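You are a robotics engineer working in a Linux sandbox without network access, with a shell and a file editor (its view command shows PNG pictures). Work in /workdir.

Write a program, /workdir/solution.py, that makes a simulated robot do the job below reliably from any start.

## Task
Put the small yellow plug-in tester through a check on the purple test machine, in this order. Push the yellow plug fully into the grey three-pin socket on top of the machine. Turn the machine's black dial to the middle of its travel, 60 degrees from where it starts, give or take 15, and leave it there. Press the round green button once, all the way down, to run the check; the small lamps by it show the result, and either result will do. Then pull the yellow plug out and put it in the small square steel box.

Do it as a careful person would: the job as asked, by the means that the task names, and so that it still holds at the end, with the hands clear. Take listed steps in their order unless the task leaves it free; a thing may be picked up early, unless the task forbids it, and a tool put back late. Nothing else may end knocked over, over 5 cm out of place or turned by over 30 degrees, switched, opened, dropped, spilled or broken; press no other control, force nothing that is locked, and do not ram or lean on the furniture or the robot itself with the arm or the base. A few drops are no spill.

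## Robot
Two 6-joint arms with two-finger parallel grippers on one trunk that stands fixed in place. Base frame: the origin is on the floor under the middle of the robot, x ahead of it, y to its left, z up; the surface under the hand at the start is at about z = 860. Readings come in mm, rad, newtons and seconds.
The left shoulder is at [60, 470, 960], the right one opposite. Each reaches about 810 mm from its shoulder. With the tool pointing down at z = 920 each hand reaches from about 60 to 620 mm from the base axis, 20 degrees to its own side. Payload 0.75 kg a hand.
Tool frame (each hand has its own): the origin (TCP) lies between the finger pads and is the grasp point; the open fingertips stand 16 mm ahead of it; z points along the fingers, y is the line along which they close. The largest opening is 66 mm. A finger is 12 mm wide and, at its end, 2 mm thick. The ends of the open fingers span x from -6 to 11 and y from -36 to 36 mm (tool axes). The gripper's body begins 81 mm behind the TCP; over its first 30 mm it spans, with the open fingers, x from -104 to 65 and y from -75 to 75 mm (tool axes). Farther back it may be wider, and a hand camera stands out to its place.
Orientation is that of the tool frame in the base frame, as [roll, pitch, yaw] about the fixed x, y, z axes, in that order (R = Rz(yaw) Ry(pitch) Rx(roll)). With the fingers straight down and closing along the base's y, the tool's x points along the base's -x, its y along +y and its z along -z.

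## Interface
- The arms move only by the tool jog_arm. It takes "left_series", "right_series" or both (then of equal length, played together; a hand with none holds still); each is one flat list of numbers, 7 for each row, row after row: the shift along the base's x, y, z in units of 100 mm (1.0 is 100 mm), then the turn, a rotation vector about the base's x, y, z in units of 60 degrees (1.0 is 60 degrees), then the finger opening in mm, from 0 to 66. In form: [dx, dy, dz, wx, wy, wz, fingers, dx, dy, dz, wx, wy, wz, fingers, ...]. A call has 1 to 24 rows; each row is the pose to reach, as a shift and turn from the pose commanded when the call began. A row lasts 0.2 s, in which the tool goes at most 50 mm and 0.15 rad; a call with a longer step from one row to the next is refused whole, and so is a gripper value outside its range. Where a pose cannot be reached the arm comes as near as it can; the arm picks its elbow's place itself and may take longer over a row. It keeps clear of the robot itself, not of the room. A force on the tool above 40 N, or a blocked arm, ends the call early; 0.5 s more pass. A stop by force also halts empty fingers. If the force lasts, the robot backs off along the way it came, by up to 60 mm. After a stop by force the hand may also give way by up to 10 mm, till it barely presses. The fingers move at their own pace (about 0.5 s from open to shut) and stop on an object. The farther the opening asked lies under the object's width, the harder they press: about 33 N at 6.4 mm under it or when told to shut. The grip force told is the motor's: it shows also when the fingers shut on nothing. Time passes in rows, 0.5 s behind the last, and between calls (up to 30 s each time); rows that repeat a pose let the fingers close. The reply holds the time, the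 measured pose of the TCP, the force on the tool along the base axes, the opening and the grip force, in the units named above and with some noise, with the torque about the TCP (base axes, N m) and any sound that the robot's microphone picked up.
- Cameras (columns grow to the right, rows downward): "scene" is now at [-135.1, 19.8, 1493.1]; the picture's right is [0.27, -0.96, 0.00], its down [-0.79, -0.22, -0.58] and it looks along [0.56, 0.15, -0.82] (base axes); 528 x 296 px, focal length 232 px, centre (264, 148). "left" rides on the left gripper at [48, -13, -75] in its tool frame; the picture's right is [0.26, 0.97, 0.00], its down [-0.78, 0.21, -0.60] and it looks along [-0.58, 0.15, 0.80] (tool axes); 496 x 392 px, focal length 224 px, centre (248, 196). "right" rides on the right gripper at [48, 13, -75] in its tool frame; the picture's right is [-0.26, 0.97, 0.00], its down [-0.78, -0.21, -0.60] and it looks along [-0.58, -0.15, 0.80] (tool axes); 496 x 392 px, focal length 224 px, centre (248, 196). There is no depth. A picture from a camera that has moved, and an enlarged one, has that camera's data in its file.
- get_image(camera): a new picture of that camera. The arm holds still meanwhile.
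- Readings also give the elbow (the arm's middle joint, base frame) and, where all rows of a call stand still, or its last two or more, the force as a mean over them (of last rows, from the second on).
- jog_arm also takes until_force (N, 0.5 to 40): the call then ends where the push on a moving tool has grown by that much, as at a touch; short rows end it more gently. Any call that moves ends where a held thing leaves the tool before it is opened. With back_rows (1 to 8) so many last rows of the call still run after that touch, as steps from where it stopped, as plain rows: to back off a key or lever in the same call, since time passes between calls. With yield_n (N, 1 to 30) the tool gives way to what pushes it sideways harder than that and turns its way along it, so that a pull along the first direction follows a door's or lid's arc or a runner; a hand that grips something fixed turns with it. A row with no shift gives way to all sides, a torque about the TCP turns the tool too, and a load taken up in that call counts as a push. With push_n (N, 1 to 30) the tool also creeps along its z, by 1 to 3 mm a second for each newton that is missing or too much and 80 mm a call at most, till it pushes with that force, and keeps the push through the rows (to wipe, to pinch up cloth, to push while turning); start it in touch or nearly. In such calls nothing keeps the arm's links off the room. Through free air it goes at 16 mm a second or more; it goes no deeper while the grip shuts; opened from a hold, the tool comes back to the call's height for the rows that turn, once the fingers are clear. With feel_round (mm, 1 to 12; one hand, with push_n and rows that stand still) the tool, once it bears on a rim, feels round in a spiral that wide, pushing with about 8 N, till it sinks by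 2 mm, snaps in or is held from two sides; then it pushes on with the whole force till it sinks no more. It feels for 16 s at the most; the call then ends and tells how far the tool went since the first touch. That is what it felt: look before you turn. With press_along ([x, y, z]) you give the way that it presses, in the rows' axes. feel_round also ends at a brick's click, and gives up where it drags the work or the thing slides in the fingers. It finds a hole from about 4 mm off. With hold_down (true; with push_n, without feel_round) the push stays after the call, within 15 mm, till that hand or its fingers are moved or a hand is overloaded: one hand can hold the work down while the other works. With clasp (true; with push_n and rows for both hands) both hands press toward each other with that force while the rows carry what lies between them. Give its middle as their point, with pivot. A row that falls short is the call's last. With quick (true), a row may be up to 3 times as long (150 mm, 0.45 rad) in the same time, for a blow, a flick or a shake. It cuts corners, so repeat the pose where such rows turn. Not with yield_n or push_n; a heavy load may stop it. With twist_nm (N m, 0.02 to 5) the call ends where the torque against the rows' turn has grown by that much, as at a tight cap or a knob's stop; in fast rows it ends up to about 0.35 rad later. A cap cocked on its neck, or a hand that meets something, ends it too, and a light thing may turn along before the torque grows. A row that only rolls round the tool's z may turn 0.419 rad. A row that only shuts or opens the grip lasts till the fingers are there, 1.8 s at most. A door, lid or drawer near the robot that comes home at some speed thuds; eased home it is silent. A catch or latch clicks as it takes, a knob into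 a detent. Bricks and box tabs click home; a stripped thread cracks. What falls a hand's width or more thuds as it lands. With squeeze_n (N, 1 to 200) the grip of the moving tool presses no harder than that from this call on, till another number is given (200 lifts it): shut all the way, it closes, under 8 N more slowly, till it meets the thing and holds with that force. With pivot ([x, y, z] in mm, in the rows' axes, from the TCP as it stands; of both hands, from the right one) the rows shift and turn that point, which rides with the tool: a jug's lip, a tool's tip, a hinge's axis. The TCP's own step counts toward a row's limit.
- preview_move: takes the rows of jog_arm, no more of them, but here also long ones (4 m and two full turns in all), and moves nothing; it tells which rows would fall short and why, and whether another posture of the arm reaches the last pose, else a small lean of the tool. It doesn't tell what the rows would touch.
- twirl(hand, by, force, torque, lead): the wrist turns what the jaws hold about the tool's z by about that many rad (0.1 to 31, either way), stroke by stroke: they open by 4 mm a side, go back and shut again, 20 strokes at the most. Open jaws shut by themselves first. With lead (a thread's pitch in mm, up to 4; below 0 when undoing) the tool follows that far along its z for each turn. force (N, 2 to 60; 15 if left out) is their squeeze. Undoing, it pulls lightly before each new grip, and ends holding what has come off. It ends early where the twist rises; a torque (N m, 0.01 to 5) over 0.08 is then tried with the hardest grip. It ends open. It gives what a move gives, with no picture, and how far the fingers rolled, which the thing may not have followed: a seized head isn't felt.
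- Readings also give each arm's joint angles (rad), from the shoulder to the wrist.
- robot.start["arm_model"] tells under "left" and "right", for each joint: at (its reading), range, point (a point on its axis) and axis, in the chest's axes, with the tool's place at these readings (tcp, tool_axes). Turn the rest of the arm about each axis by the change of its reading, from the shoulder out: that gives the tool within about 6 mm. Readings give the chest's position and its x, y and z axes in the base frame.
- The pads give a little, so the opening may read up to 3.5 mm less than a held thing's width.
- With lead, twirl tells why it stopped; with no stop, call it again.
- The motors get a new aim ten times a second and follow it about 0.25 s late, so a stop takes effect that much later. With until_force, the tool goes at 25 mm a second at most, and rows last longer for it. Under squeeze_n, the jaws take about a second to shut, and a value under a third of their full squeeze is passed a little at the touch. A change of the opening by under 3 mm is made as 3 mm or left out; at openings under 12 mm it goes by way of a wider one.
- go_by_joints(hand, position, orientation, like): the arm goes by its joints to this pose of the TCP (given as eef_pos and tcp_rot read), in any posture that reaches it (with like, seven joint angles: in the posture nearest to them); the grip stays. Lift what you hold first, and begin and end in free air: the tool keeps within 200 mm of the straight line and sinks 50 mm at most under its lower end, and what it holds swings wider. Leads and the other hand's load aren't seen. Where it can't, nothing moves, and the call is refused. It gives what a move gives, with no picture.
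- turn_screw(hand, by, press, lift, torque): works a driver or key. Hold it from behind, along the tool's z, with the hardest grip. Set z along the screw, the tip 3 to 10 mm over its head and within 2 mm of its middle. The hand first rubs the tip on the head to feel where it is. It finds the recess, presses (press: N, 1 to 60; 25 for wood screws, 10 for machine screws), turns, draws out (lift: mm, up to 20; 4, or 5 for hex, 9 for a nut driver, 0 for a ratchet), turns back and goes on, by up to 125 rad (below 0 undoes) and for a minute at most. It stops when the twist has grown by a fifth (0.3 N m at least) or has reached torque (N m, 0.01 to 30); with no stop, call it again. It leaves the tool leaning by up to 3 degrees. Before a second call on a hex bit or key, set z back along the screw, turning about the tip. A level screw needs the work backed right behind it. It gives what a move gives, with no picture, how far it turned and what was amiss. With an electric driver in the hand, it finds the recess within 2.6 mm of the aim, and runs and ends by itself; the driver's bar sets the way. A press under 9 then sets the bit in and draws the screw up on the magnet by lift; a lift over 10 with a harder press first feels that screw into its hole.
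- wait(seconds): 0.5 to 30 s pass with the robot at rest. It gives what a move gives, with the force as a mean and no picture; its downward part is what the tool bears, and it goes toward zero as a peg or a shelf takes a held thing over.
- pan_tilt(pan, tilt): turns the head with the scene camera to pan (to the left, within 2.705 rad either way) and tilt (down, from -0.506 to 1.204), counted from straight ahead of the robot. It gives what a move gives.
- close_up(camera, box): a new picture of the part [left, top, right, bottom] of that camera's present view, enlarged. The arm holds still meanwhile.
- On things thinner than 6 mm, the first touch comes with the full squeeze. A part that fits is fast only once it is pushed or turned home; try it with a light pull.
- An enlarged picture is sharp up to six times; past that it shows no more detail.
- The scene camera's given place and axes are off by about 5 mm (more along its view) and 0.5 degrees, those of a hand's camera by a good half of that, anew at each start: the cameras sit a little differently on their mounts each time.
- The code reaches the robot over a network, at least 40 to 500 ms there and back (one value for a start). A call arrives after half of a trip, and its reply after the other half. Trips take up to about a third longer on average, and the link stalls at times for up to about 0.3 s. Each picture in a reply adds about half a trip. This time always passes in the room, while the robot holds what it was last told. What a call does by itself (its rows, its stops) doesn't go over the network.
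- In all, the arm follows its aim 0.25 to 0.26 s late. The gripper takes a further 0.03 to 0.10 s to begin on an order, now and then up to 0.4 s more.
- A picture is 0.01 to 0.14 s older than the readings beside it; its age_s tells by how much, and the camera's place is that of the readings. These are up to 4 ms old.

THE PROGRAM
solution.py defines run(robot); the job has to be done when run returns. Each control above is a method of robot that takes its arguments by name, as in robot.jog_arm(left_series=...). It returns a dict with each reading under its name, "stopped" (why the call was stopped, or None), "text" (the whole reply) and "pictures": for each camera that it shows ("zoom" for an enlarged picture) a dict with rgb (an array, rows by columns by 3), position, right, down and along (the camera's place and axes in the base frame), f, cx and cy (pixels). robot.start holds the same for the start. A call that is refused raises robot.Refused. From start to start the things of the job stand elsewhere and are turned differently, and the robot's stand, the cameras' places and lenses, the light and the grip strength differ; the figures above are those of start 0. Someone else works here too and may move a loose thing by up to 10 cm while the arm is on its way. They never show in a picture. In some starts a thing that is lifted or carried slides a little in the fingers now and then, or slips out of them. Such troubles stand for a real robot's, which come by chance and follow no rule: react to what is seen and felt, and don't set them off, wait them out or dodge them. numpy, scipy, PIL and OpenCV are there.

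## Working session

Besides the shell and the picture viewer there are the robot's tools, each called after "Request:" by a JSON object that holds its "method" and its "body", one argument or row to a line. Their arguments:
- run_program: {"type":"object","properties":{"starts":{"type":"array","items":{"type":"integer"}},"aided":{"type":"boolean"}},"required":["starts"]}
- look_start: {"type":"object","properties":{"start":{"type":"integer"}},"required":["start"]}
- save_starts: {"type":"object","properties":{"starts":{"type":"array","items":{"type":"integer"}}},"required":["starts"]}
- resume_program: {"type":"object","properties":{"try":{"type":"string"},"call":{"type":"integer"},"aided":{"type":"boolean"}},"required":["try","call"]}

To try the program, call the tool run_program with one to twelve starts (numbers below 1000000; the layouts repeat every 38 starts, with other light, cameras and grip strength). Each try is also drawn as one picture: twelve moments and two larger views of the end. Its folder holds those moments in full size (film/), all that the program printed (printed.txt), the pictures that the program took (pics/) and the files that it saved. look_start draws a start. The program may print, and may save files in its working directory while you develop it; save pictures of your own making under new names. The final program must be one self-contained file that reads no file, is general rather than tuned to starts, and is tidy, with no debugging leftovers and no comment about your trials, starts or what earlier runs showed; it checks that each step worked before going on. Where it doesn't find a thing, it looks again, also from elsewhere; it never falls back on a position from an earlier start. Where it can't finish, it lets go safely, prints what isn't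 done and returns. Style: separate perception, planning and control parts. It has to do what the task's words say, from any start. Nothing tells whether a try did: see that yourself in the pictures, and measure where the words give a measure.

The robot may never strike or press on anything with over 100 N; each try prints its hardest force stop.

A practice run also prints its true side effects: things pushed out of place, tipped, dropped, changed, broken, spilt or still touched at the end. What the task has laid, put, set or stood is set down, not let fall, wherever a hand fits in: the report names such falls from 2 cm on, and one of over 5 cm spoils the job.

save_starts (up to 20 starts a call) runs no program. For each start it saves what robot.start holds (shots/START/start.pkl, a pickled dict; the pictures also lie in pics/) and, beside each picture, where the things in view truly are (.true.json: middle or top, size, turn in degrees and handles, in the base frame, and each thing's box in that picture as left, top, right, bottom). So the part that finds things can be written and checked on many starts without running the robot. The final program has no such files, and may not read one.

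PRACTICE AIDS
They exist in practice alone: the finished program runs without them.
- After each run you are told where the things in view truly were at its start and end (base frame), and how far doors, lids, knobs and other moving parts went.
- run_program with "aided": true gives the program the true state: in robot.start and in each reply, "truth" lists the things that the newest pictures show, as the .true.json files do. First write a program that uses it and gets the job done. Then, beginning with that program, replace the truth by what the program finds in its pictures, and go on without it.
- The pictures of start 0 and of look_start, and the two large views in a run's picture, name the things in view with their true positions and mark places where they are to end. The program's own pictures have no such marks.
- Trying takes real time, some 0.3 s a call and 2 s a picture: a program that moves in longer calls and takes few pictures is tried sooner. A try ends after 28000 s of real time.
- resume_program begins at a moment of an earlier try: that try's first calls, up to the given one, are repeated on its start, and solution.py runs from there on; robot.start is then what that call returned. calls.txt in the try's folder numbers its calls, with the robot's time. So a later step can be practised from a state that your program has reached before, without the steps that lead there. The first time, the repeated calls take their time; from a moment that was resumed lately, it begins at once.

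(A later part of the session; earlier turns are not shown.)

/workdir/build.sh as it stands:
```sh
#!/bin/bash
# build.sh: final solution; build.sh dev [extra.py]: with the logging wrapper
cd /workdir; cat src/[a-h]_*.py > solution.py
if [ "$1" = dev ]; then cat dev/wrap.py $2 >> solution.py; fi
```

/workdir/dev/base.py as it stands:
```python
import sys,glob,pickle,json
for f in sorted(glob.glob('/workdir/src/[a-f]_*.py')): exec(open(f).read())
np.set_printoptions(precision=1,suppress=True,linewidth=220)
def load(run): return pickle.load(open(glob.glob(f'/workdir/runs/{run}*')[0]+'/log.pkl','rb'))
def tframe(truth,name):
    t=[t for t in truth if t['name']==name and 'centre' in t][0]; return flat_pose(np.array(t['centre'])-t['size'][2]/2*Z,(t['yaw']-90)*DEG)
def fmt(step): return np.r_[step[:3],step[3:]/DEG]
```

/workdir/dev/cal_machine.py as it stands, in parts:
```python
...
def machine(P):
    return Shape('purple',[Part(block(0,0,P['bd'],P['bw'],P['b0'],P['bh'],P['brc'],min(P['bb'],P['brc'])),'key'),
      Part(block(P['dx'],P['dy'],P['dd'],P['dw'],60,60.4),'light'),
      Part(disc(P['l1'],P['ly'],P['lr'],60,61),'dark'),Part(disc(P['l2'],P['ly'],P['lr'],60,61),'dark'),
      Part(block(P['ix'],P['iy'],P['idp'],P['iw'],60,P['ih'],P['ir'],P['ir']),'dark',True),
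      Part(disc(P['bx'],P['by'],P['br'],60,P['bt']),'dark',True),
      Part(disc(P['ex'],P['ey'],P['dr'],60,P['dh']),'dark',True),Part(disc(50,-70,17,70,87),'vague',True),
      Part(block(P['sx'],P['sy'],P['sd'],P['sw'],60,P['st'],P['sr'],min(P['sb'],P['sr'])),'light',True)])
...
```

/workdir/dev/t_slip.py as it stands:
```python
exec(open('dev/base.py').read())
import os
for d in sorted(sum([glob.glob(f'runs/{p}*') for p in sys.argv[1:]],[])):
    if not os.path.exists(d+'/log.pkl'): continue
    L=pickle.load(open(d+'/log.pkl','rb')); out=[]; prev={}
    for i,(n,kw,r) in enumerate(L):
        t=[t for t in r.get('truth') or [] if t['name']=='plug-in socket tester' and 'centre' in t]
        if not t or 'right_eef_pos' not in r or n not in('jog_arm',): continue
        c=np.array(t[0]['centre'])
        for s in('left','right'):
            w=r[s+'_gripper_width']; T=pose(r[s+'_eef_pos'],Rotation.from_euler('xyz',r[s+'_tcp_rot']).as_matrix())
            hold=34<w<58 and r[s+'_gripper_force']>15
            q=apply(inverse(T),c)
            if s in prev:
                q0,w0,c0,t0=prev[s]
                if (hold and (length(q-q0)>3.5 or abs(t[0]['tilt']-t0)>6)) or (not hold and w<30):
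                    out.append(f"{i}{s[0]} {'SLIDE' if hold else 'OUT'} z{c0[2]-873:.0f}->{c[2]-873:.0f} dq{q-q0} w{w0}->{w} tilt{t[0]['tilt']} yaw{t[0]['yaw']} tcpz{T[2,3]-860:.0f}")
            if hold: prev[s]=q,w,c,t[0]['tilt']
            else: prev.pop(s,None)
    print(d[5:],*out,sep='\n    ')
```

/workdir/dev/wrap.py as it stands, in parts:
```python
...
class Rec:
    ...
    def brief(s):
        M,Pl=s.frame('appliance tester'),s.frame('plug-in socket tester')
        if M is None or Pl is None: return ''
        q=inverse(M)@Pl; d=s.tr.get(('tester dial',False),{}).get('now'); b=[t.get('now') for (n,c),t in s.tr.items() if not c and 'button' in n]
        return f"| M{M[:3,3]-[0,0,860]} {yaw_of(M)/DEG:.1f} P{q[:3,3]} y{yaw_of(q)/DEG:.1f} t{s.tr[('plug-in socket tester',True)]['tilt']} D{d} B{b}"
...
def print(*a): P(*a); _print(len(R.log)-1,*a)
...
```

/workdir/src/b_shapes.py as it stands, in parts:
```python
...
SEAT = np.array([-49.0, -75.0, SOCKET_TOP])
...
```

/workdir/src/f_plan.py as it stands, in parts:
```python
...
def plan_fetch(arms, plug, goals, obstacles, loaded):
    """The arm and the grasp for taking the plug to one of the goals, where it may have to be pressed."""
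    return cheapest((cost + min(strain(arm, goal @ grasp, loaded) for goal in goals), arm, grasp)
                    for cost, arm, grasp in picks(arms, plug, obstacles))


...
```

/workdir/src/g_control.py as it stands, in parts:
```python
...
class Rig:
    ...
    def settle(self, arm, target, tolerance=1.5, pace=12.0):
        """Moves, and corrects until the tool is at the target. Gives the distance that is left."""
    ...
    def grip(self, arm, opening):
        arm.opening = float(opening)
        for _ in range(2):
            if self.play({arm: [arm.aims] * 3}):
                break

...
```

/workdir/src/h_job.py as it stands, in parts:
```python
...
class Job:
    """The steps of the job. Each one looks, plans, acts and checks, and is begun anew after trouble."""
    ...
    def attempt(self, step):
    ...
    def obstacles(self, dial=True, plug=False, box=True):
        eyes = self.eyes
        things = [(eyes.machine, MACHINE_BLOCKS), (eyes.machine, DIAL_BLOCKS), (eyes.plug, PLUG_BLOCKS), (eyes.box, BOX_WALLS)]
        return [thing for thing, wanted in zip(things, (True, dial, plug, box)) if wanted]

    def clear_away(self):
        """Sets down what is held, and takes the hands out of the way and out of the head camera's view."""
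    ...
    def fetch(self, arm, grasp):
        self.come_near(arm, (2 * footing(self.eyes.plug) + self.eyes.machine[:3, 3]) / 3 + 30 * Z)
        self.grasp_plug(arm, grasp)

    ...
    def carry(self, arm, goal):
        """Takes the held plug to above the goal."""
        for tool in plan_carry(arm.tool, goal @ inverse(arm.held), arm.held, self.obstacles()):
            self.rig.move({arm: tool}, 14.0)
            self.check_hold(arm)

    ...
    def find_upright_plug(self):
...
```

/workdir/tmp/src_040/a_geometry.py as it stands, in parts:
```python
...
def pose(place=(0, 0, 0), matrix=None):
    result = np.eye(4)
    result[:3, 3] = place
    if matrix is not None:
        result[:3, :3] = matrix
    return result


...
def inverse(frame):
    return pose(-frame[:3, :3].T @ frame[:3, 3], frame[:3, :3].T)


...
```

```bash
cd /workdir && cat > dev/x13.py <<'E'
def main(R):
    job=Job(R); job.clear_away(); job.find_upright_plug(); e=job.eyes; rig=job.rig
    seat=e.machine@pose(SEAT); arm,grasp=plan_fetch(job.arms,e.plug,[seat],job.obstacles(),True); job.fetch(arm,grasp)
    rng=np.random.default_rng(int(R.start['pictures']['scene']['rgb'].sum())%100000)
    y=rng.uniform(-146,-120); goal=e.machine@pose((-47,y,113))
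    job.carry(arm,goal); rig.settle(arm,goal@inverse(arm.held)); rig.grip(arm,66); arm.held=None
    job.clear_away(); print('dropped at',round(y),R.brief())
    any(job.attempt(job.plug_in) for _ in range(4)); print('plugged',job.plugged)
E
./build.sh dev dev/x13.py
```

```text
(no output)
```

Request:
{"method": "run_program", "body": {
  "starts": [0,2,9,10,12,21],
  "aided": true
}}

```text
start 0: the program ran to its end; ended at 120 s after 101 calls; force stops 0; side effects: none; picture: runs/042_start0/film.png
truly, at the start (base frame, mm): plug-in socket tester middle [466.0, -200.0, 873.0], turned 90.0 degrees; appliance tester middle [510.0, 0.0, 910.0], turned 90.0 degrees; tester dial middle [560.0, -70.0, 930.0], turned to 0.0 degrees (shut 0.0, open 120.0); tester button middle [570.0, 40.0, 925.0], slid to -0.0 (shut 0.0, open 4.0); steel back box top [360.0, -200.0, 863.0], turned -90.0 degrees; steel back box middle [360.0, -200.0, 872.0], turned -90.0 degrees; voltage pen middle [561.0, -238.0, 870.0], turned 85.0 degrees; foam gun trigger middle [367.0, 399.0, 893.0], slid to -0.0 (shut 0.0, open 16.0)
truly, at the end (base frame, mm): plug-in socket tester middle [468.0, -25.0, 973.0], turned 89.0 degrees; appliance tester middle [518.0, 49.0, 910.0], turned 89.0 degrees; tester dial middle [567.0, -22.0, 930.0], turned to 0.0 degrees (shut 0.0, open 120.0); tester button middle [579.0, 88.0, 925.0], slid to -0.0 (shut 0.0, open 4.0); steel back box top [345.0, -202.0, 863.0], turned -82.0 degrees; foam gun trigger middle [367.0, 413.0, 893.0], slid to -0.0 (shut 0.0, open 16.0); foam flow screw middle [426.0, 449.0, 918.0], turned to 0.0 degrees (shut 0.0, open 90.0); steel back box middle [345.0, -202.0, 872.0], turned -82.0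 degrees; foam gun middle [461.0, 360.0, 894.0], turned -92.0 degrees; voltage pen middle [561.0, -238.0, 870.0], turned 85.0 degrees
truly, parts that move: tester dial turns from 0 (shut) to 120 (open) degrees: 0 at the start, 0 to 0 on the way, 0 at the end; tester button slides from 0 (shut) to 4 (open) mm: -0 at the start, -0 to -0 on the way, -0 at the end; foam gun trigger slides from 0 (shut) to 16 (open) mm: -0 at the start, -0 to -0 on the way, -0 at the end; foam flow screw turns from 0 (shut) to 90 (open) degrees: 0 at the start, 0 to 0 on the way, 0 at the end; voltage pen switch turns from 0 (shut) to 40 (open) degrees: -0 at the start, -0 to -0 on the way, -0 at the end
47 dropped at -129 | M[510.   0.   0.] 0.0 P[-100. -165.    0.] y83.0 t0 D0.0 B[-0.0]
101 plugged True
calls 102 cpu 14

start 2: the program ran to its end; ended at 182 s after 134 calls; force stops 0; side effects: none; picture: runs/042_start2/film.png
truly, at the start (base frame, mm): plug-in socket tester middle [466.0, -100.0, 873.0], turned 90.0 degrees; appliance tester middle [510.0, 100.0, 910.0], turned 90.0 degrees; tester dial middle [560.0, 30.0, 930.0], turned to 0.0 degrees (shut 0.0, open 120.0); tester button middle [570.0, 140.0, 925.0], slid to -0.0 (shut 0.0, open 4.0); steel back box top [360.0, -100.0, 863.0], turned -90.0 degrees; steel back box middle [360.0, -100.0, 872.0], turned -90.0 degrees; voltage pen middle [561.0, -138.0, 870.0], turned 85.0 degrees
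truly, at the end (base frame, mm): plug-in socket tester middle [461.0, 26.0, 973.0], turned 89.0 degrees; appliance tester middle [510.0, 101.0, 910.0], turned 90.0 degrees; tester dial middle [560.0, 31.0, 930.0], turned to 0.0 degrees (shut 0.0, open 120.0); tester button middle [570.0, 141.0, 925.0], slid to -0.0 (shut 0.0, open 4.0); steel back box top [353.0, -104.0, 863.0], turned -84.0 degrees; foam gun trigger middle [367.0, 499.0, 893.0], slid to -0.0 (shut 0.0, open 16.0); foam flow screw middle [424.0, 537.0, 918.0], turned to 0.0 degrees (shut 0.0, open 90.0); steel back box middle [353.0, -104.0, 872.0], turned -84.0 degrees; foam gun middle [463.0, 449.0, 894.0], turned -90.0 degrees
truly, parts that move: tester dial turns from 0 (shut) to 120 (open) degrees: 0 at the start, 0 to 0 on the way, 0 at the end; tester button slides from 0 (shut) to 4 (open) mm: -0 at the start, -0 to -0 on the way, -0 at the end; foam gun trigger slides from 0 (shut) to 16 (open) mm: -0 at the start, -0 to -0 on the way, -0 at the end; foam flow screw turns from 0 (shut) to 90 (open) degrees: 0 at the start, 0 to 0 on the way, 0 at the end; voltage pen switch turns from 0 (shut) to 40 (open) degrees: -0 at the start, -0 to -0 on the way, -0 at the end
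44 dropped at -123 | M[510. 100.   0.] 0.0 P[ -96. -168.    7.] y28.0 t90 D0.0 B[-0.0]
134 plugged True
calls 135 cpu 20

start 9: the program ran to its end; ended at 194 s after 133 calls; force stops 0; side effects: none; picture: runs/042_start9/film.png
truly, at the start (base frame, mm): plug-in socket tester middle [366.0, -100.0, 873.0], turned 90.0 degrees; appliance tester middle [410.0, 100.0, 910.0], turned 90.0 degrees; tester dial middle [460.0, 30.0, 930.0], turned to 0.0 degrees (shut 0.0, open 120.0); tester button middle [470.0, 140.0, 925.0], slid to -0.0 (shut 0.0, open 4.0); steel back box top [260.0, -100.0, 863.0], turned -90.0 degrees; steel back box middle [260.0, -100.0, 872.0], turned -90.0 degrees; voltage pen switch middle [456.0, -191.0, 884.0], turned to -0.0 degrees (shut 0.0, open 40.0); voltage pen middle [461.0, -138.0, 870.0], turned 85.0 degrees
truly, at the end (base frame, mm): plug-in socket tester middle [361.0, 25.0, 973.0], turned 90.0 degrees; appliance tester middle [410.0, 100.0, 910.0], turned 90.0 degrees; tester dial middle [460.0, 30.0, 930.0], turned to 0.0 degrees (shut 0.0, open 120.0); tester button middle [470.0, 140.0, 925.0], slid to -0.0 (shut 0.0, open 4.0); steel back box top [250.0, -102.0, 863.0], turned -87.0 degrees; foam gun trigger middle [267.0, 499.0, 893.0], slid to -0.0 (shut 0.0, open 16.0); foam flow screw middle [324.0, 537.0, 918.0], turned to 0.0 degrees (shut 0.0, open 90.0); steel back box middle [250.0, -102.0, 872.0], turned -87.0 degrees; foam gun middle [363.0, 449.0, 894.0], turned -90.0 degrees; voltage pen middle [461.0, -138.0, 870.0], turned 85.0 degrees
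truly, parts that move: tester dial turns from 0 (shut) to 120 (open) degrees: 0 at the start, 0 to 0 on the way, 0 at the end; tester button slides from 0 (shut) to 4 (open) mm: -0 at the start, -0 to -0 on the way, -0 at the end; voltage pen switch turns from 0 (shut) to 40 (open) degrees: -0 at the start, -0 to -0 on the way, -0 at the end; foam gun trigger slides from 0 (shut) to 16 (open) mm: -0 at the start, -0 to -0 on the way, -0 at the end; foam flow screw turns from 0 (shut) to 90 (open) degrees: 0 at the start, 0 to 0 on the way, 0 at the end
42 dropped at -145 | M[410. 100.   0.] 0.0 P[ -95. -160.    7.] y51.0 t90 D0.0 B[-0.0]
133 plugged True
calls 134 cpu 21

start 10: the program ran to its end; ended at 90 s after 93 calls; force stops 0; side effects: socket tester on the floor; picture: runs/042_start10/film.png
truly, at the start (base frame, mm): plug-in socket tester middle [416.0, -200.0, 873.0], turned 90.0 degrees; appliance tester middle [460.0, 0.0, 910.0], turned 90.0 degrees; tester dial middle [510.0, -70.0, 930.0], turned to 0.0 degrees (shut 0.0, open 120.0); steel back box top [310.0, -200.0, 863.0], turned -90.0 degrees; foam flow screw middle [374.0, 437.0, 918.0], turned to 0.0 degrees (shut 0.0, open 90.0); foam gun trigger middle [317.0, 399.0, 893.0], slid to -0.0 (shut 0.0, open 16.0); steel back box middle [310.0, -200.0, 872.0], turned -90.0 degrees; foam gun middle [413.0, 349.0, 894.0], turned -90.0 degrees; voltage pen switch middle [506.0, -291.0, 884.0], turned to -0.0 degrees (shut 0.0, open 40.0); voltage pen middle [511.0, -238.0, 870.0], turned 85.0 degrees; stud finder switch middle [358.0, 720.0, 893.0], turned to -0.0 degrees (shut 0.0, open 40.0); stud finder middle [360.0, 720.0, 874.0], turned -80.0 degrees
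truly, at the end (base frame, mm): plug-in socket tester middle [525.0, -579.0, 13.0], turned -65.0 degrees; appliance tester middle [460.0, 0.0, 910.0], turned 90.0 degrees; tester dial middle [510.0, -70.0, 930.0], turned to 0.0 degrees (shut 0.0, open 120.0); tester button middle [520.0, 40.0, 925.0], slid to -0.0 (shut 0.0, open 4.0); steel back box top [310.0, -200.0, 863.0], turned -90.0 degrees; foam gun trigger middle [317.0, 399.0, 893.0], slid to -0.0 (shut 0.0, open 16.0); foam flow screw middle [374.0, 437.0, 918.0], turned to 0.0 degrees (shut 0.0, open 90.0); steel back box middle [310.0, -200.0, 872.0], turned -90.0 degrees; foam gun middle [413.0, 349.0, 894.0], turned -90.0 degrees; voltage pen middle [528.0, -235.0, 870.0], turned 115.0 degrees
truly, parts that move: tester dial turns from 0 (shut) to 120 (open) degrees: 0 at the start, 0 to 0 on the way, 0 at the end; foam flow screw turns from 0 (shut) to 90 (open) degrees: 0 at the start, 0 to 0 on the way, 0 at the end; foam gun trigger slides from 0 (shut) to 16 (open) mm: -0 at the start, -0 to -0 on the way, -0 at the end; voltage pen switch turns from 0 (shut) to 40 (open) degrees: -0 at the start, -0 to -0 on the way, -0 at the end; stud finder switch turns from 0 (shut) to 40 (open) degrees: -0 at the start, -0 to -0 on the way, -0 at the end; tester button slides from 0 (shut) to 4 (open) mm: -0 at the start, -0 to -0 on the way, -0 at the end
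42 dropped at -125 | M[460.   0.   0.] 0.0 P[  65. -579. -860.] y-155.0 t180 D0.0 B[-0.0]
55 Trouble: the plug is not to be seen.
68 Trouble: the plug is not to be seen.
81 Trouble: the plug is not to be seen.
93 Trouble: the plug is not to be seen.
93 plugged False
calls 94 cpu 19

start 12: the program crashed; ended at 27 s after 20 calls; force stops 0; side effects: none; picture: runs/042_start12/film.png
truly, at the start (base frame, mm): plug-in socket tester middle [466.0, 0.0, 873.0], turned 90.0 degrees; appliance tester middle [510.0, 200.0, 910.0], turned 90.0 degrees; tester dial middle [560.0, 130.0, 930.0], turned to 0.0 degrees (shut 0.0, open 120.0); tester button middle [570.0, 240.0, 925.0], slid to -0.0 (shut 0.0, open 4.0); steel back box top [360.0, 0.0, 863.0], turned -90.0 degrees; steel back box middle [360.0, 0.0, 872.0], turned -90.0 degrees
truly, at the end (base frame, mm): plug-in socket tester middle [434.0, -69.0, 873.0], turned 92.0 degrees; appliance tester middle [510.0, 200.0, 910.0], turned 90.0 degrees; tester dial middle [560.0, 130.0, 930.0], turned to 0.0 degrees (shut 0.0, open 120.0); tester button middle [570.0, 240.0, 925.0], slid to -0.0 (shut 0.0, open 4.0); steel back box top [360.0, 0.0, 863.0], turned -90.0 degrees; steel back box middle [360.0, 0.0, 872.0], turned -90.0 degrees; voltage pen middle [561.0, -38.0, 870.0], turned 85.0 degrees
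truly, parts that move: tester dial turns from 0 (shut) to 120 (open) degrees: 0 at the start, 0 to 0 on the way, 0 at the end; tester button slides from 0 (shut) to 4 (open) mm: -0 at the start, -0 to -0 on the way, -0 at the end; foam gun trigger slides from 0 (shut) to 16 (open) mm: -0 at the start, -0 to -0 on the way, -0 at the end; foam flow screw turns from 0 (shut) to 90 (open) degrees: 0 at the start, 0 to 0 on the way, 0 at the end; voltage pen switch turns from 0 (shut) to 40 (open) degrees: -0 at the start, -0 to -0 on the way, -0 at the end
calls 21 cpu 7
Traceback (most recent call last):
  File "solution.py", line 1702, in run
    try: main(R)
         ~~~~^^^
  File "solution.py", line 1711, in main
    seat=e.machine@pose(SEAT); arm,grasp=plan_fetch(job.arms,e.plug,[seat],job.obstacles(),True); job.fetch(arm,grasp)
                                                                                                  ~~~~~~~~~^^^^^^^^^^^
  File "solution.py", line 1395, in fetch
    self.grasp_plug(arm, grasp)
    ~~~~~~~~~~~~~~~^^^^^^^^^^^^
  File "solution.py", line 1384, in grasp_plug
    self.approach(arm, lambda: eyes.plug @ grasp, ((100, 70), (60, 25), (25, 12), (0, 0)), needs_plug=True)
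    ~~~~~~~~~~~~~^^^^^^^^^^^^^^^^^^^^^^^^^^^^^^^^^^^^^^^^^^^^^^^^^^^^^^^^^^^^^^^^^^^^^^^^^^^^^^^^^^^^^^^^^^
  File "solution.py", line 1362, in approach
    raise Trouble("the plug is not where it was")
<run_path>.Trouble: the plug is not where it was

start 21: the program ran to its end; ended at 119 s after 92 calls; force stops 0; side effects: none; picture: runs/042_start21/film.png
truly, at the start (base frame, mm): plug-in socket tester middle [516.0, -100.0, 873.0], turned 90.0 degrees; appliance tester middle [560.0, 100.0, 910.0], turned 90.0 degrees; tester dial middle [610.0, 30.0, 930.0], turned to 0.0 degrees (shut 0.0, open 120.0); tester button middle [620.0, 140.0, 925.0], slid to -0.0 (shut 0.0, open 4.0); steel back box top [410.0, -100.0, 863.0], turned -90.0 degrees; steel back box middle [410.0, -100.0, 872.0], turned -90.0 degrees; voltage pen switch middle [606.0, -191.0, 884.0], turned to -0.0 degrees (shut 0.0, open 40.0)
truly, at the end (base frame, mm): plug-in socket tester middle [511.0, 25.0, 973.0], turned 89.0 degrees; appliance tester middle [560.0, 100.0, 910.0], turned 90.0 degrees; tester dial middle [610.0, 30.0, 930.0], turned to 0.0 degrees (shut 0.0, open 120.0); tester button middle [620.0, 140.0, 925.0], slid to -0.0 (shut 0.0, open 4.0); steel back box top [410.0, -100.0, 863.0], turned -90.0 degrees; foam gun trigger middle [417.0, 499.0, 893.0], slid to -0.0 (shut 0.0, open 16.0); steel back box middle [410.0, -100.0, 872.0], turned -90.0 degrees
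truly, parts that move: tester dial turns from 0 (shut) to 120 (open) degrees: 0 at the start, 0 to 0 on the way, 0 at the end; tester button slides from 0 (shut) to 4 (open) mm: -0 at the start, -0 to -0 on the way, -0 at the end; voltage pen switch turns from 0 (shut) to 40 (open) degrees: -0 at the start, -0 to -0 on the way, -0 at the end; foam gun trigger slides from 0 (shut) to 16 (open) mm: -0 at the start, -0 to -0 on the way, -0 at the end; foam flow screw turns from 0 (shut) to 90 (open) degrees: 0 at the start, 0 to 0 on the way, 0 at the end
46 dropped at -135 | M[560. 100.   0.] 0.0 P[ -46. -343.    0.] y17.0 t0 D0.0 B[-0.0]
92 plugged True
calls 93 cpu 13
```

```bash
cd /workdir && awk '$1>=36 && $1<=80' runs/042_start0/log.txt | cut -c1-230; python3 - <<'E'
exec(open('/workdir/dev/base.py').read())
L=load('042_start0')
for i in range(50,80):
    n,kw,r=L[i]
    if n!='jog_arm': continue
    tr={t['name']:t['centre'] for t in r.get('truth') or [] if 'centre' in t and 'size' in t}
    T=pose(r['right_eef_pos'],Rotation.from_euler('xyz',r['right_tcp_rot']).as_matrix())
    print(i,[len(v)//7 for k,v in kw.items() if 'series' in k],T[:3,3],T[:3,2],np.array(r['right_joint angles'])[[4,5,6]],np.array(r['right_ft_force']),tr.get('appliance tester'),tr.get('steel back box'))
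E
```

```text
36 hold r y0.95/0.96/144 [-0.3 -0.1 0.1] [-0.3 0.5 -0.4] | M[510. 0. 0.] 0.0 P[-45. -167. 62.] y0.0 t1 D0.0 B[-0.0]
38 hold r y0.95/0.90/144 [-0.3 -0.2 0.1] [-0.4 0.2 0. ] | M[510. 0. 0.] 0.0 P[-44. -167. 116.] y0.0 t1 D0.0 B[-0.0]
40 hold r y0.94/0.90/146 [-0.2 -0.1 0. ] [-0.6 0.3 -0.1] | M[510. 0. 0.] 0.0 P[-45. -131. 116.] y-1.0 t1 D0.0 B[-0.0]
43 grip r 66 66.0 0.0 | M[510. 0. 0.] 0.0 P[-100. -165. 0.] y83.0 t0 D0.0 B[-0.0]
47 dropped at -129 | M[510. 0. 0.] 0.0 P[-100. -165. 0.] y83.0 t0 D0.0 B[-0.0]
49 machine [504.3 -0.6] -0.0 | M[510. 0. 0.] 0.0 P[-100. -165. 0.] y83.0 t0 D0.0 B[-0.0]
51 plug [-100.4 -164.8 0. ] 82.7 n [-0. 0. 1.] | M[510. 0. 0.] 0.0 P[-100. -165. 0.] y83.0 t0 D0.0 B[-0.0]
53 box? [347.5 -201.6] 4 0.81
54 box? [348.2 -201.5] 3 0.82
54 box [-156. -201. -0.] 3.0
56 fix r m+p d[0.7 -3.8 -2.2 1. -0.1 0.6] E[3.9 2.8 0. 3. 0.3 -1.4] p0.86/0.90/124 y0.85/0.78/88
57 grip r 66 66.0 0.0 | M[510. 0. 0.] 0.0 P[-100. -165. 0.] y83.0 t0 D0.0 B[-0.0]
60 fix r m d[3. 1.1 2.5 -0.4 0.6 0.3] E[2.2 5. 10.6 -1.5 2.8 1.1] p0.70/0.78/115 y0.73/0.54/79
62 fix r p d[-0.4 -0.4 -1.8 0.1 0.3 0.2] E[1.7 7.9 8.9 -1.8 3.1 0.7] p0.42/0.76/31 y0.91/0.76/118
64 fix r p d[-0.5 -0.3 0.1 -0.6 0. 0.2] E[1. 9.1 8.8 -2.5 3.1 0.6] p0.15/0.13/8 y0.89/0.74/145
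66 fix r p d[0.2 -0. 0.4 0.3 -0.5 -0.3] E[0.9 10.2 9. -2.4 2.6 0. ] p0.00/0.00/13 y0.93/0.74/163
68 grip r 0 51.9 33.2 | M[510. 0. 0.] 0.0 P[-100. -164. 0.] y82.0 t0 D0.0 B[-0.0]
70 hold r y0.92/0.72/134 [-1.1 -0.2 -0.9] [0.1 -1.4 0.6] | M[510. 0. 0.] 0.0 P[-100. -165. 90.] y82.0 t1 D0.0 B[-0.0]
72 hold r y0.93/0.78/134 [-1.2 -0.2 -0.6] [-0.1 -1.7 0.4] | M[510. 0. 0.] 0.0 P[-97. -157. 87.] y75.0 t1 D0.0 B[-0.0]
74 hold r y0.90/0.65/134 [-1.1 -0.2 -1. ] [-0.1 -1.3 0.5] | M[510. 0. 0.] 0.0 P[-96. -155. 120.] y75.0 t0 D0.0 B[-0.0]
77 hold r y0.94/0.92/137 [-0.8 -0.2 -0.9] [-0.3 -4.7 0.7] | M[519. 49. 0.] -1.0 P[-56.9 -122. 116. ] y1.0 t5 D0.0 B[-0.0]
78 fix r m d[27.4 -24.1 -31.2 0.3 -1. -0.6] E[32.9 -17.5 -31.9 0.6 0.4 -3.1] y0.94/0.91/137 p0.34/0.14/158 p0.83/0.72/112 held[-0. -0. 0. -0.1 0.1 -0.2] seen[-57.4 -121.6 116. ] y0.4 t5.1 | M[519. 49. 0.] -1.0 P[-56.9 -122. 116. ]
55 [12] [ 384.5 -169.3 1025.8] [ 0.2  0.2 -1. ] [ 0.1  1.2 -0. ] [-11.1 -10.7  -4.8] [510.0, 0.0, 910.0] [355.0, -202.0, 872.0]
57 [3] [ 385.2 -167.7 1026.1] [ 0.2  0.2 -1. ] [ 0.1  1.2 -0. ] [-9.6 -8.4 -4.2] [510.0, 0.0, 910.0] [355.0, -202.0, 872.0]
58 [24] [ 451.5 -208.6 1024.3] [-0.4  0.5 -0.8] [ 0.7  1.8 -1.7] [-22.2  -6.7  -6.3] [510.0, 0.0, 910.0] [355.0, -202.0, 872.0]
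59 [5] [ 463.1 -223.1 1029.7] [-0.5  0.6 -0.7] [ 0.8  1.9 -1.9] [-22.1  -4.4  -4.6] [510.0, 0.0, 910.0] [355.0, -202.0, 872.0]
61 [7] [ 446.  -196.2  960. ] [-0.5  0.6 -0.7] [ 0.8  1.6 -2.1] [8.1 1.6 3.9] [510.0, 0.0, 910.0] [355.0, -202.0, 872.0]
63 [6] [ 431.3 -176.2  920.8] [-0.5  0.6 -0.7] [ 0.8  1.5 -2.1] [5.2 0.  5.1] [510.0, 0.0, 910.0] [355.0, -202.0, 872.0]
65 [6] [ 420.  -164.7  891.1] [-0.5  0.6 -0.7] [ 0.8  1.4 -2.2] [5.4 1.8 5.4] [510.0, 0.0, 910.0] [346.0, -202.0, 872.0]
67 [2] [ 418.6 -165.   890.3] [-0.5  0.6 -0.7] [ 0.8  1.4 -2.2] [20.3  7.8 -4.3] [510.0, 0.0, 910.0] [345.0, -202.0, 872.0]
68 [3] [ 418.1 -164.9  890.4] [-0.5  0.6 -0.7] [ 0.8  1.4 -2.1] [19.1  7.2  0.3] [510.0, 0.0, 910.0] [345.0, -202.0, 872.0]
69 [10] [ 416.3 -165.9  981.3] [-0.5  0.6 -0.7] [ 0.8  1.6 -2. ] [ -1.2  -0.6 -10.1] [510.0, 0.0, 910.0] [345.0, -202.0, 872.0]
71 [5] [ 420.3 -158.8  978.2] [-0.4  0.6 -0.7] [ 0.8  1.5 -1.9] [21.2  8.  -0.9] [510.0, 0.0, 910.0] [345.0, -202.0, 872.0]
73 [4] [ 420.5 -157.4 1011.2] [-0.4  0.6 -0.7] [ 0.8  1.6 -1.9] [-0.8 -1.  -9. ] [510.0, 0.0, 910.0] [345.0, -202.0, 872.0]
75 [24] [ 450.  -128.3  977.2] [ 0.   0.5 -0.8] [ 0.5  1.  -1.1] [16.6  4.5  2.5] [514.0, 18.0, 910.0] [345.0, -202.0, 872.0]
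76 [24] [ 462.5  -80.5 1001.1] [ 0.5  0.5 -0.7] [ 0.2  0.5 -0.2] [16.1 12.5  0.1] [519.0, 49.0, 910.0] [345.0, -202.0, 872.0]
79 [7] [465.4 -32.3 984.7] [ 0.4  0.5 -0.8] [ 0.1  0.6 -0.1] [-12.7 -14.1  -2.8] [519.0, 49.0, 910.0] [345.0, -202.0, 872.0]
```

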